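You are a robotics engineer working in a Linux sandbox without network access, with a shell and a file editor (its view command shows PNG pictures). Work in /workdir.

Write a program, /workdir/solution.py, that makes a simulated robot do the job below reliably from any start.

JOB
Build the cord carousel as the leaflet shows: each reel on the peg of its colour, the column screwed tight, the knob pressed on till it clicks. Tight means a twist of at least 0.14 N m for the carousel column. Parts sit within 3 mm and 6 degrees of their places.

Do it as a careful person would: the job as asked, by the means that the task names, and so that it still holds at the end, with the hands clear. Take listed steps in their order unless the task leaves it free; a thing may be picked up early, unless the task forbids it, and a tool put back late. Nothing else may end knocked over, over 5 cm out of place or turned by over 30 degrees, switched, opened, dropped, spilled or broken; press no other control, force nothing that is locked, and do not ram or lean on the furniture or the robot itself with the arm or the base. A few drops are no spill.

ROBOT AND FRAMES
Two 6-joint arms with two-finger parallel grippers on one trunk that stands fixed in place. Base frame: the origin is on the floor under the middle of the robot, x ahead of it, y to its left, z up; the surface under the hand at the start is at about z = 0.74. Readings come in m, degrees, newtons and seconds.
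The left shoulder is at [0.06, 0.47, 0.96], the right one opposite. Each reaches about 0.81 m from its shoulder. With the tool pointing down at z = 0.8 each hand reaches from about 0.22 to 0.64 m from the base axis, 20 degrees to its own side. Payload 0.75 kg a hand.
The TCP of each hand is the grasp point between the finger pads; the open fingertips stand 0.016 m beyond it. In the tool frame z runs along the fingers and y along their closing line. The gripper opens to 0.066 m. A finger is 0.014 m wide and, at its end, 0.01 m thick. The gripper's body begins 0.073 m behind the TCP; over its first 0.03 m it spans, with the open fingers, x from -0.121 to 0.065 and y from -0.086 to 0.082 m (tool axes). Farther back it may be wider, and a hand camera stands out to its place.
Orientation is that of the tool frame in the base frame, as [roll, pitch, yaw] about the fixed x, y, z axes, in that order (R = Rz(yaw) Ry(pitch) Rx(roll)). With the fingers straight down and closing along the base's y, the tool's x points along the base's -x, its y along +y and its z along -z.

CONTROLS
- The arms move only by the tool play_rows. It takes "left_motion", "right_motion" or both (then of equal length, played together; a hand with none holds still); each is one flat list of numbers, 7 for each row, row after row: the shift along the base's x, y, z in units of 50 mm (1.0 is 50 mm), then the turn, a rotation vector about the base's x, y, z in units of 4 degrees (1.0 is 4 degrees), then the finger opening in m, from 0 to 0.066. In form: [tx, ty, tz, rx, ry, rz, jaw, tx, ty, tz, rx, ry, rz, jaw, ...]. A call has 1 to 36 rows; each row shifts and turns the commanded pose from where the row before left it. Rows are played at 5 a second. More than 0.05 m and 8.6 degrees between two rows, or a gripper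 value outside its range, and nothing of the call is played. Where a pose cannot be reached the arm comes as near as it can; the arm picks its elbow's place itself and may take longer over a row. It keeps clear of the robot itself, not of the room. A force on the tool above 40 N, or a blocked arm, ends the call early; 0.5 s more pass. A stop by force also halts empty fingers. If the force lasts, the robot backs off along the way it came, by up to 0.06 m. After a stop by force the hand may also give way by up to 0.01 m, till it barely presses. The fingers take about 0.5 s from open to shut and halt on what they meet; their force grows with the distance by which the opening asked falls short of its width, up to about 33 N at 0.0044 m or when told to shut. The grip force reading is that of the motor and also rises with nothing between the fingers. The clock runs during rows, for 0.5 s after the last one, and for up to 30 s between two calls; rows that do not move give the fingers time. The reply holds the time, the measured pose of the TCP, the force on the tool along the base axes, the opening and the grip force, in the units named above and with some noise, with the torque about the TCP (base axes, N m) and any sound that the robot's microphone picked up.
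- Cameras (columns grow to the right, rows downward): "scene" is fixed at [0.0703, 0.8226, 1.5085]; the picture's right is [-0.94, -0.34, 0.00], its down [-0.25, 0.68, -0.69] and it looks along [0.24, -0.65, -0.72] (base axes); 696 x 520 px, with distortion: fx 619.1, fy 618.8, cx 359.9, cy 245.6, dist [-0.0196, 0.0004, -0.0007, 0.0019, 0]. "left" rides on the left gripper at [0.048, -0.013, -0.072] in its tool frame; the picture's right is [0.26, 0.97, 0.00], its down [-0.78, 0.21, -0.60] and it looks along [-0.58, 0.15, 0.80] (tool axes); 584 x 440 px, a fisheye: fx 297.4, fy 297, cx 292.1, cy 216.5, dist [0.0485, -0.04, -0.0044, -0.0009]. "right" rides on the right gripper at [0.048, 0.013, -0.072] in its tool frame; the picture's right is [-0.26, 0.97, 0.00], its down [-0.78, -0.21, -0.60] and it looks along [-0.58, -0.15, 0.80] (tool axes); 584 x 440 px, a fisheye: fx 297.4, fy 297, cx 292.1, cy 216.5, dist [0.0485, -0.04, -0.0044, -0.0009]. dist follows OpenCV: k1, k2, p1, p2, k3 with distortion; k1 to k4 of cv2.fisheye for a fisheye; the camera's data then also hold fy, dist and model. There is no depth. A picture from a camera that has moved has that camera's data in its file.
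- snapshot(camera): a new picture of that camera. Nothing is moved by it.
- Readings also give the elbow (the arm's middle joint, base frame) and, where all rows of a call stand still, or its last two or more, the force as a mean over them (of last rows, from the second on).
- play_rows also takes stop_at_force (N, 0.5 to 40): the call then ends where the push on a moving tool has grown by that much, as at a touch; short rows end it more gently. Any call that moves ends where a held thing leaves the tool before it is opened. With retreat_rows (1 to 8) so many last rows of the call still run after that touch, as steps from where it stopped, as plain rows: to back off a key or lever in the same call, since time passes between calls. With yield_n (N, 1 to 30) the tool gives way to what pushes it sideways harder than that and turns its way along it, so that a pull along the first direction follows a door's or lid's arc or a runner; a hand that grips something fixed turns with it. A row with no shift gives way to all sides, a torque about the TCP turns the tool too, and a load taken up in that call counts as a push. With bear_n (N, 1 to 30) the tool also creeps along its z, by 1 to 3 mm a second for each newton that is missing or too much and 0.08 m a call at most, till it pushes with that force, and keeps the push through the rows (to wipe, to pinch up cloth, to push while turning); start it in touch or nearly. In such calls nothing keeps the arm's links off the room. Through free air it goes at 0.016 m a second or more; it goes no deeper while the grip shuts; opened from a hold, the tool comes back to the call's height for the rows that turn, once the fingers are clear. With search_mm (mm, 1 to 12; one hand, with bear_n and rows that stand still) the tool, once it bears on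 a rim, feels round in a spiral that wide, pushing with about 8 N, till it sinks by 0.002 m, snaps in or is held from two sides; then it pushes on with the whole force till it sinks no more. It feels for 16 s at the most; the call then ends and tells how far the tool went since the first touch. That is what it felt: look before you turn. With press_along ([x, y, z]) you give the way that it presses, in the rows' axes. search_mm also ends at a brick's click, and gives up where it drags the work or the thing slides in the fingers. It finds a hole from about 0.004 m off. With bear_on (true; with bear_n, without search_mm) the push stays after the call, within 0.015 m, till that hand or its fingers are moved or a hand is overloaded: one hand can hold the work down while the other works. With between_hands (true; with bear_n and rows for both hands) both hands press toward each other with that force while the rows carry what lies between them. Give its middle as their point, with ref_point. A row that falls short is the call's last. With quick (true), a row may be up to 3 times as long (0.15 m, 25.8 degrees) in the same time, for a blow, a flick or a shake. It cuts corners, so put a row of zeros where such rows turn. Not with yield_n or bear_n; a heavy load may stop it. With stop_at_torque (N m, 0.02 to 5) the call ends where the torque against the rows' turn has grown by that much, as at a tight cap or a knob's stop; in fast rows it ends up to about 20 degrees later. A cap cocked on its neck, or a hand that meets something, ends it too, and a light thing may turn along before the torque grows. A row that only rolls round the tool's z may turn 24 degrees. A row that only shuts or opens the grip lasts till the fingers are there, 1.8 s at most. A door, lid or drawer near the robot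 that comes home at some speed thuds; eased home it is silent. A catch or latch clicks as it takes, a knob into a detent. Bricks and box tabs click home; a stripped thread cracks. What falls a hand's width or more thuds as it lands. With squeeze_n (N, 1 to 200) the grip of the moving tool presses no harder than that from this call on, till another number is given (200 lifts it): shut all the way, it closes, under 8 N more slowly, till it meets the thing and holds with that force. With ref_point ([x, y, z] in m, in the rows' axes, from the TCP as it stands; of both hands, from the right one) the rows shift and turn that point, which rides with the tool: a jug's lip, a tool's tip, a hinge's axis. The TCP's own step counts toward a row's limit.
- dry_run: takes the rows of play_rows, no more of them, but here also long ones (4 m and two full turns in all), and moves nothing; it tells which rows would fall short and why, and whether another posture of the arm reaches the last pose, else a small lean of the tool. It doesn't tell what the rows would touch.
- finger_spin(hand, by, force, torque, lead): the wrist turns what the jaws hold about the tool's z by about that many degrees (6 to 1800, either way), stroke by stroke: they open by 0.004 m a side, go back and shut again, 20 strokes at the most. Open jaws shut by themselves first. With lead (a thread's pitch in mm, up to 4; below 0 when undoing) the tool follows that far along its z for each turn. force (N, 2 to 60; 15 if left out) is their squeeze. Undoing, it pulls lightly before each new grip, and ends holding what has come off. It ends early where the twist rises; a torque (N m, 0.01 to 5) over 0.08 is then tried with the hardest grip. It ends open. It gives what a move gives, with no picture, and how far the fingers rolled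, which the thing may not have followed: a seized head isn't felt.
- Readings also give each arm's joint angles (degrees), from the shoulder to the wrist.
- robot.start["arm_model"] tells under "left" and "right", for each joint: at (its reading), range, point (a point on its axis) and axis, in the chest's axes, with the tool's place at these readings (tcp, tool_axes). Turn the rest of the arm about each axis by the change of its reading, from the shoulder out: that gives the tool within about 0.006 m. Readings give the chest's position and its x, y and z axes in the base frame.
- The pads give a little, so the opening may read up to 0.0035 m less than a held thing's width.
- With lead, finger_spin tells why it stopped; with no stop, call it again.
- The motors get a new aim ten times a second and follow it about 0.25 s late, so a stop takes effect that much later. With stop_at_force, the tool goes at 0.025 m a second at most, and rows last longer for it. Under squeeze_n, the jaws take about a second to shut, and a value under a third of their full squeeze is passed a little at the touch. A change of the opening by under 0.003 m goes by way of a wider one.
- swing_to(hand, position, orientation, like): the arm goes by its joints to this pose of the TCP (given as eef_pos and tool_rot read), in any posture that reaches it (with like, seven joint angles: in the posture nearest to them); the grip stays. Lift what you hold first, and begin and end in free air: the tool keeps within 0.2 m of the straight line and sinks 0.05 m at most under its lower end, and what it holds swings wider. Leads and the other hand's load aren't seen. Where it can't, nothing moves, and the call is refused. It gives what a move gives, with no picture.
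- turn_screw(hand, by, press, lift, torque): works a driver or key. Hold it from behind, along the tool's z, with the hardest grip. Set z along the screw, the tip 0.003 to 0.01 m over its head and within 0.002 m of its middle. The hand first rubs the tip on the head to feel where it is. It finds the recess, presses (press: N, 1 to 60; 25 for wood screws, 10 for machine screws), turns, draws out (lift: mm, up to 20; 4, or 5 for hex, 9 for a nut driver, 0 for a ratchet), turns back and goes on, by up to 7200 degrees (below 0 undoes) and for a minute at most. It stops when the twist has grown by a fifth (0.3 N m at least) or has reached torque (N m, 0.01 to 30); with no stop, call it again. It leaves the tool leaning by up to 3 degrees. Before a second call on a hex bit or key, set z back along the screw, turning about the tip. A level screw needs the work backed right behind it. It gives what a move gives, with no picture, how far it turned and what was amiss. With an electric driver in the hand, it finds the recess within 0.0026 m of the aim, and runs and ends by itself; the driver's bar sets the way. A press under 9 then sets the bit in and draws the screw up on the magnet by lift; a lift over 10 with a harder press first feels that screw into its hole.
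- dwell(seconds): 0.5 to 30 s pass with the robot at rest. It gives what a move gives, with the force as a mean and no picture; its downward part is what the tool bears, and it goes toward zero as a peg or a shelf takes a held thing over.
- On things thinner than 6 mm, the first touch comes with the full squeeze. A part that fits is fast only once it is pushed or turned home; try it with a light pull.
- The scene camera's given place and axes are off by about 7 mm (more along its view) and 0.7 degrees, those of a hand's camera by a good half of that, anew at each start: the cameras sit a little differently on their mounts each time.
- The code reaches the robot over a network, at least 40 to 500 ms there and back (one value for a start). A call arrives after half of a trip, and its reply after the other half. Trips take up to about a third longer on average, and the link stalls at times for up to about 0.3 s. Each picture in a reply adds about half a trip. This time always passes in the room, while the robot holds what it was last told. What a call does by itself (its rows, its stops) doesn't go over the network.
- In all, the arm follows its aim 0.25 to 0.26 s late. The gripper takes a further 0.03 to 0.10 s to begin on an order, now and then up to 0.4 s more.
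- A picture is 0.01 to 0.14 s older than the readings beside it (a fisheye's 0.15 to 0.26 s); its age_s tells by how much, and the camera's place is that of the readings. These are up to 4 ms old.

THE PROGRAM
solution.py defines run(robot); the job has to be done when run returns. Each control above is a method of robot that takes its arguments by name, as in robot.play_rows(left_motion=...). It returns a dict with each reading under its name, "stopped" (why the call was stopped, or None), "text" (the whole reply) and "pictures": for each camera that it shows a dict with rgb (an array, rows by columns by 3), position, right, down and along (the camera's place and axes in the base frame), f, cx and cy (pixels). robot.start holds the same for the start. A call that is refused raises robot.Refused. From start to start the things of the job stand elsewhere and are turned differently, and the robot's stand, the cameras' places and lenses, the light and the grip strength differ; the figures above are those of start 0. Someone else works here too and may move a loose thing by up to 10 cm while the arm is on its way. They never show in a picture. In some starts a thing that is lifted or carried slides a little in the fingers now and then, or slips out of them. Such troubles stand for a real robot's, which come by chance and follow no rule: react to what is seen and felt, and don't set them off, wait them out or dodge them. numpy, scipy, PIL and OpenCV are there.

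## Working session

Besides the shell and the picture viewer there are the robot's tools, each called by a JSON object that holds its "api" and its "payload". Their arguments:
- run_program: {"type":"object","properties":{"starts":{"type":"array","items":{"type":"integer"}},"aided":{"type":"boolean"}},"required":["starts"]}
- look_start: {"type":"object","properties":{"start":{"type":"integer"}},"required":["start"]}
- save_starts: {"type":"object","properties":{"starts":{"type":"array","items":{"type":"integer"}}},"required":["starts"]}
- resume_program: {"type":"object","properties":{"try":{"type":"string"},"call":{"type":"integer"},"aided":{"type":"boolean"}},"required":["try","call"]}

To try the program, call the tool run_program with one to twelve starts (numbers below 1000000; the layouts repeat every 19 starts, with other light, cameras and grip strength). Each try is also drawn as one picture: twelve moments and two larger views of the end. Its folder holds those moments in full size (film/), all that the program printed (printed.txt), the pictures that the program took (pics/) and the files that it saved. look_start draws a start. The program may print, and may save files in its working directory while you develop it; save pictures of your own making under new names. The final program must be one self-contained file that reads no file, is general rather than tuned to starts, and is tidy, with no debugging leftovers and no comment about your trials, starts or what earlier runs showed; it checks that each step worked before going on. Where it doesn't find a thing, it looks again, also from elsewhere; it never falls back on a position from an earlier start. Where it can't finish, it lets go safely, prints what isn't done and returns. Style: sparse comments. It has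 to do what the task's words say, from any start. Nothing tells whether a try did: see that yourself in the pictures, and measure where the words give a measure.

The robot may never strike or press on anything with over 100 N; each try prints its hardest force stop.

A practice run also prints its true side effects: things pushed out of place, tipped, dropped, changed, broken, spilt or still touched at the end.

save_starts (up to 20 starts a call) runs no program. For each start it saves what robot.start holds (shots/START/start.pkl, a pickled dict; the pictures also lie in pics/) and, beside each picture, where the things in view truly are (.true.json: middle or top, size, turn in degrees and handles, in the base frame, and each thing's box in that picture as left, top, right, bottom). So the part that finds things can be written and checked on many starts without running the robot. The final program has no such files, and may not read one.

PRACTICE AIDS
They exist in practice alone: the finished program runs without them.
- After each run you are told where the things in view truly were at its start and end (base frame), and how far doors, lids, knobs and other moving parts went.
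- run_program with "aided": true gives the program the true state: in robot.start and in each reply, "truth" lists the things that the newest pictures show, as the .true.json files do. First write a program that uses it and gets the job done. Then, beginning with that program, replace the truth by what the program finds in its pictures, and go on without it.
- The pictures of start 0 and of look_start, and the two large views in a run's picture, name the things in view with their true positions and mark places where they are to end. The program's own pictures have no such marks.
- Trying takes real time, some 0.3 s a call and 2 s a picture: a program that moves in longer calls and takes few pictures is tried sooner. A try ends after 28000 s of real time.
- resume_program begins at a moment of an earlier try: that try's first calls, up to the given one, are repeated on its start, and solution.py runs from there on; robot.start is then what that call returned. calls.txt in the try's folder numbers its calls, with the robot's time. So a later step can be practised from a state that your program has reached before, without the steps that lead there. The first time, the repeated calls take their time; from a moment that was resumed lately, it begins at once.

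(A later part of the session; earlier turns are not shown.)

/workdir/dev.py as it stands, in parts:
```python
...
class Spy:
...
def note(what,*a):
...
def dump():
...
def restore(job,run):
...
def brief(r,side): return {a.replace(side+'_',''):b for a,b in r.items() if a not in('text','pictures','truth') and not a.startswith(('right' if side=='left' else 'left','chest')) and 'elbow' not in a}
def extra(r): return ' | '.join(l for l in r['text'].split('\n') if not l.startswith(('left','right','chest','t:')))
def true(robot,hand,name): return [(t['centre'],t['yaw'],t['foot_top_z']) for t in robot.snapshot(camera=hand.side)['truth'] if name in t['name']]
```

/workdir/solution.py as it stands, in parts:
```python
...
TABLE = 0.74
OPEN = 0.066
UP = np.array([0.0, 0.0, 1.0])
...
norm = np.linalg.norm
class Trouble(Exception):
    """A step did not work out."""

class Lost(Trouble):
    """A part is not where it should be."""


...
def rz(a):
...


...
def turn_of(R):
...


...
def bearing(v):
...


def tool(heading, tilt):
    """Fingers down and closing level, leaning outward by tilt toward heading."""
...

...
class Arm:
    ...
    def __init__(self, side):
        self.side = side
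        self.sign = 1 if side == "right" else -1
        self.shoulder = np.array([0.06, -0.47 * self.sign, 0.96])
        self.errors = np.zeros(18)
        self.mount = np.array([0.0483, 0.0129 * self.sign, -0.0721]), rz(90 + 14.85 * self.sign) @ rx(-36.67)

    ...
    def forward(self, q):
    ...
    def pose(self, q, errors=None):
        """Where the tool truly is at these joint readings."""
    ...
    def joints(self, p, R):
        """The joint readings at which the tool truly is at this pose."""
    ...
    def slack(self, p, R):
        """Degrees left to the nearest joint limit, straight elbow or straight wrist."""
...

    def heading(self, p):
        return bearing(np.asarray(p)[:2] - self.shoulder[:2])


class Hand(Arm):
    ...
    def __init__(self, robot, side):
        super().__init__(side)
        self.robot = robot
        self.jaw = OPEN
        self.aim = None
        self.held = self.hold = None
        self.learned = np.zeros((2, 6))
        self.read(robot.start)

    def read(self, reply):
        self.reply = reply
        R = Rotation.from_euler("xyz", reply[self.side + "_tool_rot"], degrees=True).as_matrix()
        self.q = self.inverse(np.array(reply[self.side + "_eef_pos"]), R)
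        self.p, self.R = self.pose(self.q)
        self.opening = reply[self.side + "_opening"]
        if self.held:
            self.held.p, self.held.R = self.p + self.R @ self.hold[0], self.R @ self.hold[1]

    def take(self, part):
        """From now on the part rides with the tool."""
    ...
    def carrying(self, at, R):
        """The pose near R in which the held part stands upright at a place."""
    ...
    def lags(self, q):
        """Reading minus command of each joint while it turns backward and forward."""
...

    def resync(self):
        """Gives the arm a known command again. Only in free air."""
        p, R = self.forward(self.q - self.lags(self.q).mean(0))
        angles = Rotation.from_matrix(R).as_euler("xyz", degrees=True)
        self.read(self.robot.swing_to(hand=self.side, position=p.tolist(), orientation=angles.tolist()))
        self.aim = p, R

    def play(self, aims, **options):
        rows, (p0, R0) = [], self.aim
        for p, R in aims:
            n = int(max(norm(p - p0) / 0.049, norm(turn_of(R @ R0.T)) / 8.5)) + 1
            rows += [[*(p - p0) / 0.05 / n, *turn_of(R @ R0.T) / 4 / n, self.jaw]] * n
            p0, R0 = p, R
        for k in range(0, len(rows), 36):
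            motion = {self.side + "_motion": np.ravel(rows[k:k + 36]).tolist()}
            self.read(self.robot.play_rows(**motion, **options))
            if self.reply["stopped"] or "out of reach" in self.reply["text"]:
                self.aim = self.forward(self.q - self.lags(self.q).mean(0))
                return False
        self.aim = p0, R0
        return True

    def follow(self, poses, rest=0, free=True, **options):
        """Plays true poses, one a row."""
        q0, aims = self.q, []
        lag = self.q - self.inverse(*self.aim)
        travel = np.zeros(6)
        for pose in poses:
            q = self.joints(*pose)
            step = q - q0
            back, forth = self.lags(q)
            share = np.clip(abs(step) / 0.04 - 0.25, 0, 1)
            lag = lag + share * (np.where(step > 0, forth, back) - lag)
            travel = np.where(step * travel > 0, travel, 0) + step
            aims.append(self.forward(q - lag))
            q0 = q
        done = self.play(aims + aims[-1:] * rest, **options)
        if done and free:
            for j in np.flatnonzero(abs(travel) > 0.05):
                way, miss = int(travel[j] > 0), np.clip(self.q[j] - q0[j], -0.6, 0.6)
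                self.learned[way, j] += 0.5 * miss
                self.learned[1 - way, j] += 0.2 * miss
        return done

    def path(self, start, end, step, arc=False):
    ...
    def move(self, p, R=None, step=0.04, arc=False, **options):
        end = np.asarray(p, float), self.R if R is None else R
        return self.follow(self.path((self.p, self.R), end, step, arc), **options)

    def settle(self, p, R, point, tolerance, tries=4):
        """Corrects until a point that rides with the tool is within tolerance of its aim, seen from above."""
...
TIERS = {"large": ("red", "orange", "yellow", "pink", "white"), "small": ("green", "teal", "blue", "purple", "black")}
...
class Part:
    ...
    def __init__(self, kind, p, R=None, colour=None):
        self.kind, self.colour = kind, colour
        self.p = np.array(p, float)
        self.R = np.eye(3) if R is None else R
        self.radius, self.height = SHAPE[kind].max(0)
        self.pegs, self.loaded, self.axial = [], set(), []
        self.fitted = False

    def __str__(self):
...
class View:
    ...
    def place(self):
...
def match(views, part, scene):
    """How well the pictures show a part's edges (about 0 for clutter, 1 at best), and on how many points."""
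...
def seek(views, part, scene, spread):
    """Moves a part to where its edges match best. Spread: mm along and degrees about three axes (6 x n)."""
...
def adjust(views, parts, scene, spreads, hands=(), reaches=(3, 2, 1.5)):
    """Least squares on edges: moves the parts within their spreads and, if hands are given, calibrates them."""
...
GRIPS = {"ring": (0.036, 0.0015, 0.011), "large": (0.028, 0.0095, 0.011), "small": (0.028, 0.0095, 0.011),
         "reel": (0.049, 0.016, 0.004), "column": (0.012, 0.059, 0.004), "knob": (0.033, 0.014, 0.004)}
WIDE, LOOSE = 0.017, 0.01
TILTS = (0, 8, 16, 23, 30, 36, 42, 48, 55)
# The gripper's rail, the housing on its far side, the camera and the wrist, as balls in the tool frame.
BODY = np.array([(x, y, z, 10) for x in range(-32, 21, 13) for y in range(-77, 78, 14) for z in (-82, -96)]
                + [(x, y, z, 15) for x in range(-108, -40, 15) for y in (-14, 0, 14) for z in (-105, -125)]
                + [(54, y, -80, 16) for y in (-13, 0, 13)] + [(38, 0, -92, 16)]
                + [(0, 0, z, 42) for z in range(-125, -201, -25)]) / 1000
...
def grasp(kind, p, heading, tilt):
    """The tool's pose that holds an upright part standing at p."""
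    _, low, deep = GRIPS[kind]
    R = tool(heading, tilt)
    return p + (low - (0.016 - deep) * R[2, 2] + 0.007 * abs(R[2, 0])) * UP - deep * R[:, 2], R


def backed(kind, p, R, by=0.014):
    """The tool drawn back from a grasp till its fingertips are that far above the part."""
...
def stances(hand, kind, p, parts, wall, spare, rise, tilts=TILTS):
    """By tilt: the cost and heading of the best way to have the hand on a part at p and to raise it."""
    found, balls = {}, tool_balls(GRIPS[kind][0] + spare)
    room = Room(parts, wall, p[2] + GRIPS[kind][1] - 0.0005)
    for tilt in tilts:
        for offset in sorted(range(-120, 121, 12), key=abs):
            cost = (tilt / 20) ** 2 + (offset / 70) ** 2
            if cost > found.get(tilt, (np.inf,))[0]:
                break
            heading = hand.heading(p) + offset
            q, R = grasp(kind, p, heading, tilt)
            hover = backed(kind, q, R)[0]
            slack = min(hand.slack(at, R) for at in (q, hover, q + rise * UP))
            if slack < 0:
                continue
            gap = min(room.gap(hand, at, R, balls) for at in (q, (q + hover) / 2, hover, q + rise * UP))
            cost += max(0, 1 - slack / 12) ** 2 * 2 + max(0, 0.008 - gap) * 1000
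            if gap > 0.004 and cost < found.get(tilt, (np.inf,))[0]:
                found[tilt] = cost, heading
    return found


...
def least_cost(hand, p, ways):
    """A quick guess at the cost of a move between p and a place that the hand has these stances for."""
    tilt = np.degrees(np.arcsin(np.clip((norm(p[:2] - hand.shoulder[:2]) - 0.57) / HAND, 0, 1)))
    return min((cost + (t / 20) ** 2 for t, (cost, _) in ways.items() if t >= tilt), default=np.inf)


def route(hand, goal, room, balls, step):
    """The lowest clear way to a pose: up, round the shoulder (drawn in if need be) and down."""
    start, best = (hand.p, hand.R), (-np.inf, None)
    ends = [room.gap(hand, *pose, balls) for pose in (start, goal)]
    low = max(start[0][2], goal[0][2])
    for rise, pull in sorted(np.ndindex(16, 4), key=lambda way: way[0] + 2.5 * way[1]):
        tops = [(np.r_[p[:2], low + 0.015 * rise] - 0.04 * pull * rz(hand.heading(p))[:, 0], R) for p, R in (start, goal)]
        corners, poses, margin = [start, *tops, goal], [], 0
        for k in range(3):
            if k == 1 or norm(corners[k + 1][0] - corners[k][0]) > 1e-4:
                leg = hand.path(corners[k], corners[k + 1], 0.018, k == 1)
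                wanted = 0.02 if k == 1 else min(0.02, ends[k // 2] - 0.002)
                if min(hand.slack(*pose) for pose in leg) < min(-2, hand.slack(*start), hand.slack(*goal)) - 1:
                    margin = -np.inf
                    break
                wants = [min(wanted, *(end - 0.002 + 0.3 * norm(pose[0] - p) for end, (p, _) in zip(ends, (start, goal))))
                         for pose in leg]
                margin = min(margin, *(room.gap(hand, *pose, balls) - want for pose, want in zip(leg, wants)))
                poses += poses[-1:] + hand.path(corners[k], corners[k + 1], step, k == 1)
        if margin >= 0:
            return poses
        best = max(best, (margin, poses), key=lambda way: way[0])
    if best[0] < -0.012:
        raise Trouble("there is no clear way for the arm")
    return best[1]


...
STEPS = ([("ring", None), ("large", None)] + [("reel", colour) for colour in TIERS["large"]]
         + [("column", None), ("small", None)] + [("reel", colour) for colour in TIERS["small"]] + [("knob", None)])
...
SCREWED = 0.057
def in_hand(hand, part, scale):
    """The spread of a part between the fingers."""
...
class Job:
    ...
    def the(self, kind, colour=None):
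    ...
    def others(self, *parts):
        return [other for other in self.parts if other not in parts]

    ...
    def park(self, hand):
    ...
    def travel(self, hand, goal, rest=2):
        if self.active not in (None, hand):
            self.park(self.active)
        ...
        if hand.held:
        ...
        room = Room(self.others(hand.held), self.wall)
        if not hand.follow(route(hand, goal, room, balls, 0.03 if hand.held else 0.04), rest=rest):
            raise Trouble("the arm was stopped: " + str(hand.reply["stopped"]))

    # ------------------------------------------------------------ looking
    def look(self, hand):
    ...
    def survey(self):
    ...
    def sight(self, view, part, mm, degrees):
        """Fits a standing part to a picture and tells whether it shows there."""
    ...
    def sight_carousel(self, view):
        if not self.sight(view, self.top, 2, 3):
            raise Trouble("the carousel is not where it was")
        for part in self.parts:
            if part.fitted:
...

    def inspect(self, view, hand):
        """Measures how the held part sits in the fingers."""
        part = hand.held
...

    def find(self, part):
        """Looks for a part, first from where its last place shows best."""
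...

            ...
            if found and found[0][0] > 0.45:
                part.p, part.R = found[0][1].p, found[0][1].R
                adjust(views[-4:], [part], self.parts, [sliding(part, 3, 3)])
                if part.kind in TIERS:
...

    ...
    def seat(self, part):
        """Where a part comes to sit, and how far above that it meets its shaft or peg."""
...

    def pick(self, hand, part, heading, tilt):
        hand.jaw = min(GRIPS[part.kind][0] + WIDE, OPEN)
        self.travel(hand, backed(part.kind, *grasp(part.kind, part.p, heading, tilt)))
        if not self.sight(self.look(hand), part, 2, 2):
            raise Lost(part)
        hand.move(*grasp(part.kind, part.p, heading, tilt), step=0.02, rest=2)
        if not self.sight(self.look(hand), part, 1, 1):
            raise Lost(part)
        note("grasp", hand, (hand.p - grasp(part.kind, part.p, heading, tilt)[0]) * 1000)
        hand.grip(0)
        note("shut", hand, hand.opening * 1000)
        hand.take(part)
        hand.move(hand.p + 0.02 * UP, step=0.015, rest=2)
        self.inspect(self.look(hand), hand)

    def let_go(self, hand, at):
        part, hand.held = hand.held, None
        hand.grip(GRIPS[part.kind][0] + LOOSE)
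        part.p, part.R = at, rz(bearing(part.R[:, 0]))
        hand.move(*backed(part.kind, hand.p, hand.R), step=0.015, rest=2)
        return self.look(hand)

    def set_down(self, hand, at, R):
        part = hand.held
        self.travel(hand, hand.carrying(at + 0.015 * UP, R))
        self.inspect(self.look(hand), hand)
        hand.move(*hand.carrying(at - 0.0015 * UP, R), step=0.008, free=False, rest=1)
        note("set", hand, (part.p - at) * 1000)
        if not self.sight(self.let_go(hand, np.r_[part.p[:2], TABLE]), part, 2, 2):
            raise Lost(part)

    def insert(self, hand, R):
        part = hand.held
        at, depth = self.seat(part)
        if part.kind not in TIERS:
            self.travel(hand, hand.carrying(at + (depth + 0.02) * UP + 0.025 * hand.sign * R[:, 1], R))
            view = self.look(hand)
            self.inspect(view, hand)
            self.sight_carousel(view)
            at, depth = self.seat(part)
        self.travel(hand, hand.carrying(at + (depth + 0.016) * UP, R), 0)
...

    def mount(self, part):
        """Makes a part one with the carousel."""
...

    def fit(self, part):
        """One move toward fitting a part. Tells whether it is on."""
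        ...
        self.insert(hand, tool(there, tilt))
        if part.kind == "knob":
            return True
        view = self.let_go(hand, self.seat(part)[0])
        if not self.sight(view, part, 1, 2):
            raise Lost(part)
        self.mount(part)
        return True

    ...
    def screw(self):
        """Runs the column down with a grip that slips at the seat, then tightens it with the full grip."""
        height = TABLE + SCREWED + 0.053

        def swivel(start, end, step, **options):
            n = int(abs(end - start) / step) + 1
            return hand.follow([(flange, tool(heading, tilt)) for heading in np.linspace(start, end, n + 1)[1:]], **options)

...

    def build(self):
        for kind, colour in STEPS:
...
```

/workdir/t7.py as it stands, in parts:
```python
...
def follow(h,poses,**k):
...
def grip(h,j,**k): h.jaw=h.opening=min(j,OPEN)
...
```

View /workdir/v/a.png

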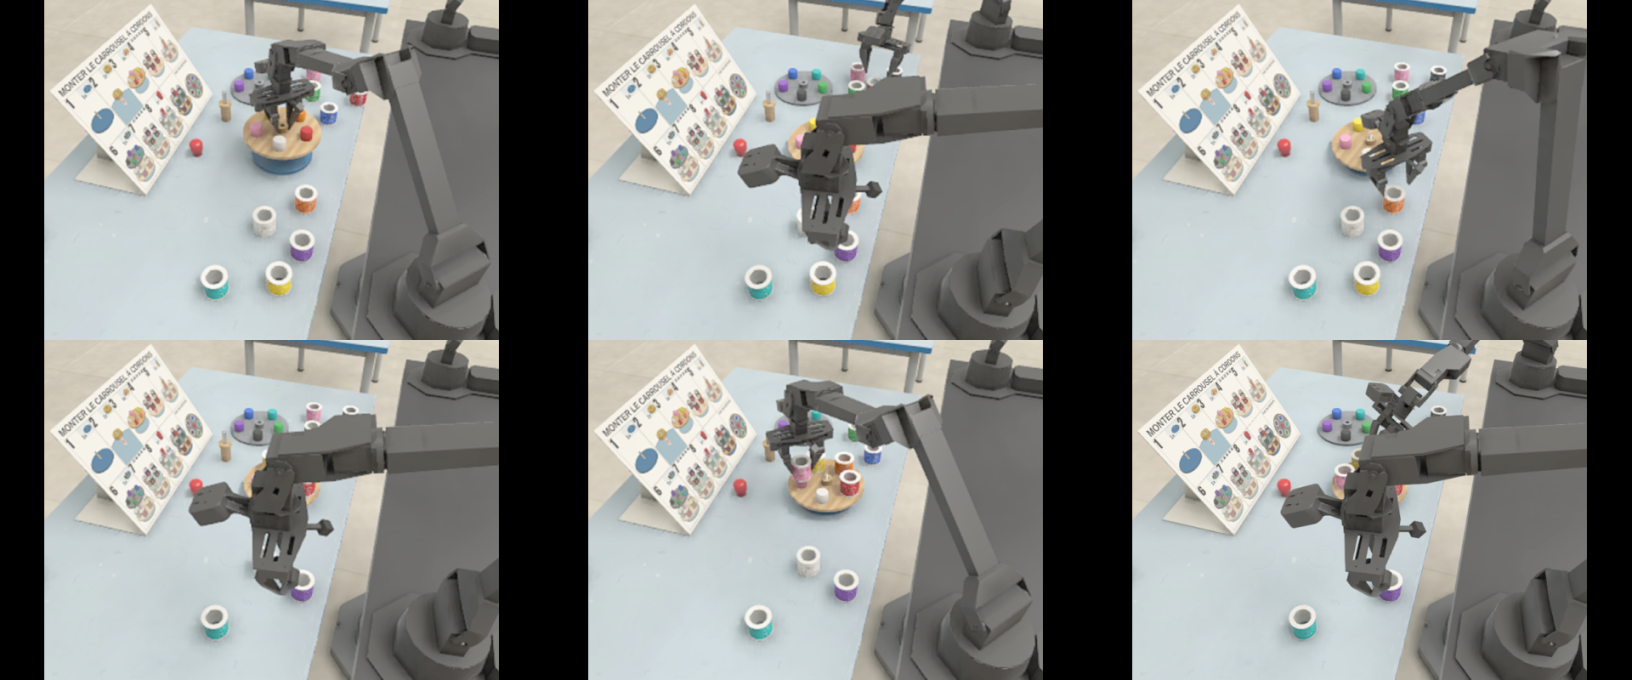

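```bash
cd /workdir && cat > x3.py <<'EOF'
def run(robot):
    robot=Spy(robot); job=Job(robot)
    try:
        restore(job,'013_start1'); hand=job.hands[1]; print(hand.p*1000)
        r=robot.play_rows(right_motion=[0,0,0,0,0,0,0]*3,bear_n=8,search_mm=4,press_along=[0,0,-1]); hand.read(r)
        print(hand.p*1000,extra(r),brief(r,'right'),true(robot,hand,'column'),true(robot,hand,'foot'))
        hand.jaw=0; hand.resync(); print(hand.p*1000,hand.reply['right_wrist_force'],hand.opening,true(robot,hand,'column'))
    except Exception: print(traceback.format_exc()[-600:])
    finally: dump()
EOF
cat src/*.py dev.py x3.py > solution.py
```

```text
(no output)
```

{"api": "resume_program", "payload": {"try": "013_start1", "call": 220, "aided": true}}

```text
start 1: the program ran to its end; ended at 436 s after 5 calls; force stops 0; side effects: cc column is still touched; picture: runs/015_start1/film.png
truly, at the start (base frame, m): carousel foot middle [0.424, 0.082, 0.775], turned -89.0 degrees; thrust ring middle [0.297, 0.001, 0.745], turned 82.0 degrees; large turntable middle [0.545, 0.31, 0.757], turned -70.0 degrees; satin cord reel middle [0.273, -0.202, 0.763], turned 155.0 degrees; satin cord reel middle [0.326, 0.234, 0.763], turned -39.0 degrees; satin cord reel middle [0.327, 0.443, 0.763], turned -60.0 degrees; satin cord reel middle [0.427, -0.286, 0.763], turned -40.0 degrees; satin cord reel middle [0.395, 0.32, 0.763], turned 70.0 degrees; small turntable middle [0.573, -0.182, 0.757], turned -94.0 degrees; satin cord reel middle [0.408, -0.183, 0.763], turned 172.0 degrees; satin cord reel middle [0.439, 0.485, 0.763], turned -18.0 degrees; satin cord reel middle [0.34, -0.09, 0.763], turned 140.0 degrees; satin cord reel middle [0.304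, 0.358, 0.763], turned 30.0 degrees; satin cord reel middle [0.314, -0.301, 0.763], turned -61.0 degrees; carousel column middle [0.615, -0.012, 0.787], turned -134.0 degrees; carousel knob middle [0.633, 0.145, 0.761], turned 4.0 degrees
truly, at the end (base frame, m): carousel foot middle [0.424, 0.082, 0.775], turned -89.0 degrees; thrust ring middle [0.424, 0.082, 0.767], turned 96.0 degrees; large turntable middle [0.424, 0.082, 0.789], turned -104.0 degrees; satin cord reel middle [0.363, 0.097, 0.803], turned 133.0 degrees; satin cord reel middle [0.392, 0.029, 0.803], turned -56.0 degrees; satin cord reel middle [0.465, 0.034, 0.803], turned -31.0 degrees; satin cord reel middle [0.483, 0.106, 0.803], turned 8.0 degrees; satin cord reel middle [0.42, 0.145, 0.803], turned 76.0 degrees; small turntable middle [0.573, -0.182, 0.757], turned -94.0 degrees; satin cord reel middle [0.408, -0.183, 0.763], turned 172.0 degrees; satin cord reel middle [0.439, 0.485, 0.763], turned -18.0 degrees; satin cord reel middle [0.34, -0.09, 0.763], turned 140.0 degrees; satin cord reel middle [0.304, 0.358, 0.763], turned 30.0 degrees; satin cord reel middle [0.314, -0.301, 0.763], turned -61.0 degrees; carousel column middle [0.424, 0.082, 0.849], turned -125.0 degrees; carousel knob middle [0.633, 0.145, 0.761], turned 4.0 degrees
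[416.5  77.8 881.7]
[416.5  77.  875. ] the right tool went since the first touch: [-0.0004, -0.0012, -0.0065] | stopped in row 3 (right hand): it sank and bears again, or is held from two sides; the commanded pose is now the measured one {'stopped': 'stopped in row 3 (right hand): it sank and bears again, or is held from two sides; the commanded pose is now the measured one', 't': 433.9, 'eef_pos': [0.4184, 0.0815, 0.8785], 'tool_rot': [179.4, 43.3, -134.7], 'wrist_force': [-4.1, -6.9, 0.9], 'mean force': [-2.04, -2.84, 8.39], 'ft_torque': [0.35, -0.31, 0.1], 'opening': 0.0111, 'grasp_force': 23.3, 'joint angles': [59.8, 42.7, 0.0, 70.1, -21.2, 26.4, 29.8], "right joints allow a turn about the tool's z of": [140.0, -200.0], 'the right tool went since the first touch': [-0.0004, -0.0012, -0.0065], 'stopped in row 3 (right hand)': 'it sank and bears again, or is held from two sides; the commanded pose is now the measured one'} [([0.424, 0.082, 0.849], -125.0, [0.802, 0.896])] [([0.424, 0.082, 0.775], -89.0, [0.74, 0.809])]
[416.5  76.9 875.1] [-2.0, -3.9, -1.9] 0.0111 [([0.424, 0.082, 0.849], -125.0, [0.802, 0.896])]
```

```bash
cd /workdir && python - <<'EOF'
def sub(f,*pairs):
    s=open(f).read()
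    for a,b in zip(pairs[::2],pairs[1::2]):
        assert s.count(a)==1,(f,a,s.count(a)); s=s.replace(a,b)
    open(f,'w').write(s)
def between(f,a,b,new):
    s=open(f).read(); i=s.index(a); j=s.index(b,i) if b else len(s); open(f,'w').write(s[:i]+new+s[j:])
open('ed.py','w').write('''def sub(f,*pairs):
    f='/workdir/src/'+[x for x in __import__('os').listdir('/workdir/src') if x.startswith(f)][0]
    s=open(f).read()
    for a,b in zip(pairs[::2],pairs[1::2]):
        assert s.count(a)==1,(f,a,s.count(a)); s=s.replace(a,b)
    open(f,'w').write(s)
def between(f,a,b,new):
    f='/workdir/src/'+[x for x in __import__('os').listdir('/workdir/src') if x.startswith(f)][0]
    s=open(f).read(); assert s.count(a)==1,a; i=s.index(a); j=s.index(b,i+1) if b else len(s); open(f,'w').write(s[:i]+new+s[j:])
''')
EOF
python - <<'EOF'
from ed import *
sub('a','''class Lost(Trouble):
    """A part is not where it should be."""
''','''class Setback(Exception):
    """A move did not work out and is to be planned anew."""
''','''    def heading(self, p):''','''    def berth(self, p, R, balls):
        """How far balls that ride with the tool stay from the robot's own front, as the robot reckons it."""
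        p, R = self.forward(self.joints(p, R))
        x, _, z = (p + balls[:, :3] @ R.T).T - balls[:, 3]
        return (x - np.interp(z, [0.825, 0.835, 0.9, 0.95], [0.2, 0.168, 0.168, 0.1])).min() - self.caution

    def heading(self, p):''','''        self.errors = np.zeros(18)
''','''        self.errors, self.caution = np.zeros(18), 0.0
''')
sub('b','''        self.learned = np.zeros((2, 6))
''','''        self.learned, self.heard = np.zeros((2, 6)), ""
''','''        self.reply = reply
''','''        self.reply = reply
        self.heard += str(reply.get("heard", ""))
''')
between('b','    def resync(self):','    def follow(self','''    def resync(self):
        """Gives the arm a known command again, where it stands."""
        p, R = self.forward(self.q - self.lags(self.q).mean(0))
        angles = Rotation.from_matrix(R).as_euler("xyz", degrees=True).tolist()
        for rise in (0, 0.005, 0.012, 0.025):
            try:
                self.read(self.robot.swing_to(hand=self.side, position=(p + rise * UP).tolist(), orientation=angles))
            except self.robot.Refused:
                continue
            self.aim = p + rise * UP, R
            return
        self.aim = p, R

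    def rows(self, rows, **options):
        """Plays rows. Tells why they were cut short, if they were."""
        before = self.p
        self.read(self.robot.play_rows(**{self.side + "_motion": np.ravel(rows).tolist()}, **options))
        why = self.reply["stopped"] or ("out of reach" in self.reply["text"] and "out of reach")
        self.caution += 0.006 * ("robot's body" in self.reply["text"])
        if self.held and (self.opening < GRIPS[self.held.kind][0] / 2 or "left the tool" in str(why)):
            part, self.held = self.held, None
            part.p, part.R, part.lost = np.r_[(0.8 * part.p + 0.2 * before)[:2], TABLE], np.eye(3), True
            self.resync()
            raise Setback(f"the {part} slipped out of the fingers")
        if why:
            self.resync()
        return why

    def play(self, aims, **options):
        rows, (p0, R0) = [], self.aim
        for p, R in aims:
            n = int(max(norm(p - p0) / 0.049, norm(turn_of(R @ R0.T)) / 8.5)) + 1
            rows += [[*(p - p0) / 0.05 / n, *turn_of(R @ R0.T) / 4 / n, self.jaw]] * n
            p0, R0 = p, R
        for k in range(0, len(rows), 36):
            why = self.rows(rows[k:k + 36], **options)
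            if why:
                raise Setback(f"the {self.side} arm was held up: {why}")
        self.aim = p0, R0

    def feel(self):
        """Presses the held part down and feels round for its hole."""
        if not self.rows([[0, 0, 0, 0, 0, 0, self.jaw]] * 3, bear_n=8, search_mm=5, press_along=[0, 0, -1]):
            self.resync()

''')
sub('b','''        done = self.play(aims + aims[-1:] * rest, **options)
        if done and free:
''','''        self.play(aims + aims[-1:] * rest, **options)
        if free:
''','''                self.learned[1 - way, j] += 0.2 * miss
        return done
''','''                self.learned[1 - way, j] += 0.2 * miss
''','return self.follow(self.path','self.follow(self.path')
sub('c','        self.fitted = False\n','        self.fitted = self.lost = False\n')
sub('e','TILTS = (0, 8, 16, 23, 30, 36, 42, 48, 55)','TILTS = (0, 8, 16, 23, 30, 36, 42, 48, 55, -10, -20)',
'''* UP - deep * R[:, 2], R''','''* UP - R @ [0.0015, 0, deep], R''',
'''            if slack < 0:
                continue
''','''            if slack < 0 or hand.berth(q, R, BODY) < 0:
                continue
''','if t >= tilt), default','if t >= tilt or tilt == 0), default',
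'''                if min(hand.slack(*pose) for pose in leg) < min(-2, hand.slack(*start), hand.slack(*goal)) - 1:
''','''                if (min(hand.slack(*pose) for pose in leg) < min(-2, hand.slack(*start), hand.slack(*goal)) - 1
                        or k == 1 and min(hand.berth(*pose, BODY) for pose in leg) < min(0, hand.berth(*start, BODY)) - 0.003):
''')
sub('f','''        if not hand.follow(route(hand, goal, room, balls, 0.03 if hand.held else 0.04), rest=rest):
            raise Trouble("the arm was stopped: " + str(hand.reply["stopped"]))
''','''        hand.follow(route(hand, goal, room, balls, 0.03 if hand.held else 0.04), rest=rest)
''','''        return [other for other in self.parts if other not in parts]''','''        return [other for other in self.parts if other not in parts and not other.lost]''',
'''            raise Trouble("the carousel is not where it was")
''','''            raise Trouble("the carousel is not where it was")
''','''                part.p, part.R = found[0][1].p, found[0][1].R
''','''                part.p, part.R, part.lost = found[0][1].p, found[0][1].R, False
''','return hand.follow([(flange','hand.follow([(flange')
between('f','    def inspect(self','    def find(self','''    def confirm(self, view, part, mm, degrees):
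        if not self.sight(view, part, mm, degrees):
            part.lost = True
            raise Setback(f"the {part} is not where it should be")

    def inspect(self, view, hand):
        """Measures how the held part sits in the fingers."""
        part, fits = hand.held, []
        was = part.p, part.R
        for scale in (1, 3):
            part.p, part.R = was
            seek([view], part, self.parts, in_hand(hand, part, 1.5 * scale))
            adjust([view], [part], self.parts, [in_hand(hand, part, scale)])
            fits.append((match([view], part, self.parts)[0] - 0.02 * scale, part.p, part.R))
        merit, part.p, part.R = max(fits, key=lambda fit: fit[0])
        note("inspect", self, view, part, was, tuple(f[0] for f in fits))
        hand.take(part)

''')
between('f','    def pick(self','    def mount(self','''    def pick(self, hand, part, heading, tilt):
        hand.jaw = min(GRIPS[part.kind][0] + WIDE, OPEN)
        self.travel(hand, backed(part.kind, *grasp(part.kind, part.p, heading, tilt)))
        self.confirm(self.look(hand), part, 2, 2)
        hand.move(*grasp(part.kind, part.p, heading, tilt), step=0.02, rest=2)
        self.confirm(self.look(hand), part, 1, 1)
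        note("grasp", hand, (hand.p - grasp(part.kind, part.p, heading, tilt)[0]) * 1000)
        hand.settle(*grasp(part.kind, part.p, heading, tilt), np.zeros(3), 0.0015, 2)
        hand.grip(0)
        note("shut", hand, hand.opening * 1000)
        if abs(hand.opening + 0.0015 - GRIPS[part.kind][0]) > 0.004:
            part.lost = True
            hand.grip(GRIPS[part.kind][0] + WIDE)
            raise Setback(f"the grip on the {part} failed")
        hand.take(part)
        hand.move(hand.p + 0.02 * UP, step=0.015, rest=2)
        self.inspect(self.look(hand), hand)

    def let_go(self, hand, at):
        part, hand.held = hand.held, None
        hand.grip(GRIPS[part.kind][0] + LOOSE)
        part.p, part.R = at, rz(bearing(part.R[:, 0]))
        hand.move(*backed(part.kind, hand.p, hand.R), step=0.015, rest=2)
        self.confirm(self.look(hand), part, 1.5, 2)

    def set_down(self, hand, at, R):
        part = hand.held
        self.travel(hand, hand.carrying(at + 0.015 * UP, R))
        self.inspect(self.look(hand), hand)
        hand.move(*hand.carrying(at - 0.0015 * UP, R), step=0.008, free=False, rest=1)
        note("set", hand, (part.p - at) * 1000)
        self.let_go(hand, np.r_[part.p[:2], TABLE])

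    def aim(self, hand, R, sight):
        """Brings the held part just over its shaft or peg, which a turntable would hide from sight."""
        part = hand.held
        at, depth = self.seat(part)
        if sight:
            self.travel(hand, hand.carrying(at + (depth + 0.02) * UP + 0.025 * hand.sign * R[:, 1], R))
            view = self.look(hand)
            self.inspect(view, hand)
            self.sight_carousel(view)
            at, depth = self.seat(part)
        self.travel(hand, hand.carrying(at + (depth + 0.016) * UP, R), 0)
        hand.move(*hand.carrying(at + (depth + 0.006) * UP, R), step=0.008, rest=2)
        self.inspect(self.look(hand), hand)
        note("over", hand, (part.p - at - depth * UP) * 1000)
        hand.settle(*hand.carrying(at + (depth + 0.004) * UP, R), hand.hold[0], 0.0007)
        note("settled", hand, (part.p - at - depth * UP) * 1000)

    def lower(self, hand, R):
        """Slides the held part home. Tells whether it got there."""
        part = hand.held
        at, depth = self.seat(part)
        for z in np.linspace(depth - 0.007, -0.002, 2 + int(depth / 0.02)):
            hand.move(*hand.carrying(at + z * UP, R), step=0.008, free=False, rest=1)
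            note("down", hand, (part.p - at) * 1000, round(z * 1000), hand.reply[hand.side + "_wrist_force"])
            if part.p[2] - at[2] - max(z, 0) > 0.0035 and (part.kind != "knob" or z > 0):
                hand.feel()
                note("felt", hand, (part.p - at) * 1000)
                break
        if part.kind == "knob":
            for z in np.arange(0.005, 0.025, 0.003):
                if "snap" in hand.heard or hand.reply[hand.side + "_wrist_force"][2] > 27:
                    break
                hand.move(*hand.carrying(at - z * UP, R), step=0.008, free=False, rest=1)
                note("press", hand, (part.p - at) * 1000, round(z * 1000), hand.reply[hand.side + "_wrist_force"])
            hand.resync()
            return "snap" in hand.heard
        if abs(part.p[2] - at[2]) > 0.002:
            self.inspect(self.look(hand), hand)
        return part.p[2] - at[2] < 0.003

    def insert(self, hand, R):
        part, hand.heard = hand.held, ""
        for attempt in range(3):
            self.aim(hand, R, part.kind not in TIERS)
            if self.lower(hand, R):
                return self.let_go(hand, self.seat(part)[0])
            at, depth = self.seat(part)
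            hand.move(hand.p + (at[2] + depth + 0.012 - part.p[2]) * UP, step=0.01, free=False)
        raise Setback(f"the {part} does not slide home")

    def put_back(self, hand):
        """Sets the held part down on the nearest free place."""
        part = hand.held
        tilt = -np.degrees(np.arctan2(*hand.hold[1][[0, 2], 2] * [1, -1]))
        scene = self.others(part)
        spots = [(cost + 10 * norm(p - part.p), p) for cost, p, blocking in self.spots(part, scene) if not blocking]
        for _, p in sorted(spots, key=lambda spot: spot[0]):
            for _, heading in stances(hand, part.kind, p, scene, self.wall, WIDE, 0.05, [tilt]).values():
                return self.set_down(hand, p, tool(heading, tilt))
        raise Trouble(f"there is no room to put the {part} down")

''')
sub('f','''        if part.kind == "knob":
            return True
        view = self.let_go(hand, self.seat(part)[0])
        if not self.sight(view, part, 1, 2):
            raise Lost(part)
''','')
between('f','    def build(self):',None,'''    # ------------------------------------------------------------ the whole

    def tidy(self):
        """After a setback: empties the hands and finds what is missing."""
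        for hand in self.hands:
            if hand.held:
                self.put_back(hand)
        for part in self.parts:
            if part.lost:
                self.find(part)

    def persist(self, step, *arguments):
        """Repeats a step until it reports that it is done."""
        for _ in range(20):
            try:
                self.tidy()
                if step(*arguments):
                    return
            except Setback as setback:
                note("setback", str(setback))
        raise Trouble("too many setbacks")

    def build(self):
        for kind, colour in STEPS:
            if not any((part.kind, part.colour) == (kind, colour) and not part.fitted for part in self.parts):
                continue
            if kind in ("large", "column"):
                self.persist(self.make_room)
            self.persist(self.fit, self.the(kind, colour))
            if kind == "column":
                self.persist(self.screw)
        self.park(self.active)
''')
sub('f','''TABLE + SCREWED
                return
''','''TABLE + SCREWED
                return True
''')
EOF
cat > x4.py <<'EOF'
def run(robot):
    robot=Spy(robot); job=Job(robot)
    try: job.survey(); job.build(); print('done')
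    except Trouble as e: print('TROUBLE',e)
    except Exception: print(traceback.format_exc()[-400:])
    finally: dump()
EOF
cat > rep.sh <<'EOF'
cd /workdir; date; n=${1:-$(ls runs | tail -1 | cut -c1-3)}
for d in runs/$n*; do echo == $d $(tail -1 $d/printed.txt | cut -c1-100); grep -E ' (!|setback|felt|press) ' $d/notes.txt | grep -v 'heard: snap' | sed 's/; the commanded pose.*//' | cut -c1-150; grep twists $d/notes.txt | tail -1; done
EOF
cat src/*.py dev.py x4.py > solution.py; export OMP_NUM_THREADS=1;  python t7.py 0 0 7 4 16 18 3 > o0.txt 2>&1 & python t7.py 1  0 7 4 16 18 3 > o1.txt 2>&1; wait; cat o0.txt o1.txt
```

```text
Traceback (most recent call last):
  File "/workdir/t7.py", line 29, in <module>
    try: j.build()
         ~~~~~~~^^
  File "src/f_job.py", line 451, in build
    self.persist(self.fit, self.the(kind, colour))
    ~~~~~~~~~~~~^^^^^^^^^^^^^^^^^^^^^^^^^^^^^^^^^^
  File "src/f_job.py", line 438, in persist
    self.tidy()
    ~~~~~~~~~^^
  File "src/f_job.py", line 432, in tidy
    self.find(part)
    ~~~~~~~~~^^^^^^
  File "src/f_job.py", line 124, in find
    found = proposals(views[-4:], part.kind, self.others(part), 3, part.colour)
  File "src/c_see.py", line 431, in proposals
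    votes, share = sum(circle_votes(view, kind) for view in views)
                   ~~~^^^^^^^^^^^^^^^^^^^^^^^^^^^^^^^^^^^^^^^^^^^^
  File "src/c_see.py", line 431, in <genexpr>
    votes, share = sum(circle_votes(view, kind) for view in views)
                       ~~~~~~~~~~~~^^^^^^^^^^^^
  File "src/c_see.py", line 302, in circle_votes
    uv = view.project(points).astype(np.float32)
         ^^^^^^^^^^^^
AttributeError: 'NoneType' object has no attribute 'project'
Traceback (most recent call last):
  File "/workdir/t7.py", line 29, in <module>
    try: j.build()
         ~~~~~~~^^
  File "src/f_job.py", line 451, in build
    self.persist(self.fit, self.the(kind, colour))
    ~~~~~~~~~~~~^^^^^^^^^^^^^^^^^^^^^^^^^^^^^^^^^^
  File "src/f_job.py", line 438, in persist
    self.tidy()
    ~~~~~~~~~^^
  File "src/f_job.py", line 432, in tidy
    self.find(part)
    ~~~~~~~~~^^^^^^
  File "src/f_job.py", line 124, in find
    found = proposals(views[-4:], part.kind, self.others(part), 3, part.colour)
  File "src/c_see.py", line 431, in proposals
    votes, share = sum(circle_votes(view, kind) for view in views)
                   ~~~^^^^^^^^^^^^^^^^^^^^^^^^^^^^^^^^^^^^^^^^^^^^
  File "src/c_see.py", line 431, in <genexpr>
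    votes, share = sum(circle_votes(view, kind) for view in views)
                       ~~~~~~~~~~~~^^^^^^^^^^^^
  File "src/c_see.py", line 302, in circle_votes
    uv = view.project(points).astype(np.float32)
         ^^^^^^^^^^^^
AttributeError: 'NoneType' object has no attribute 'project'
```

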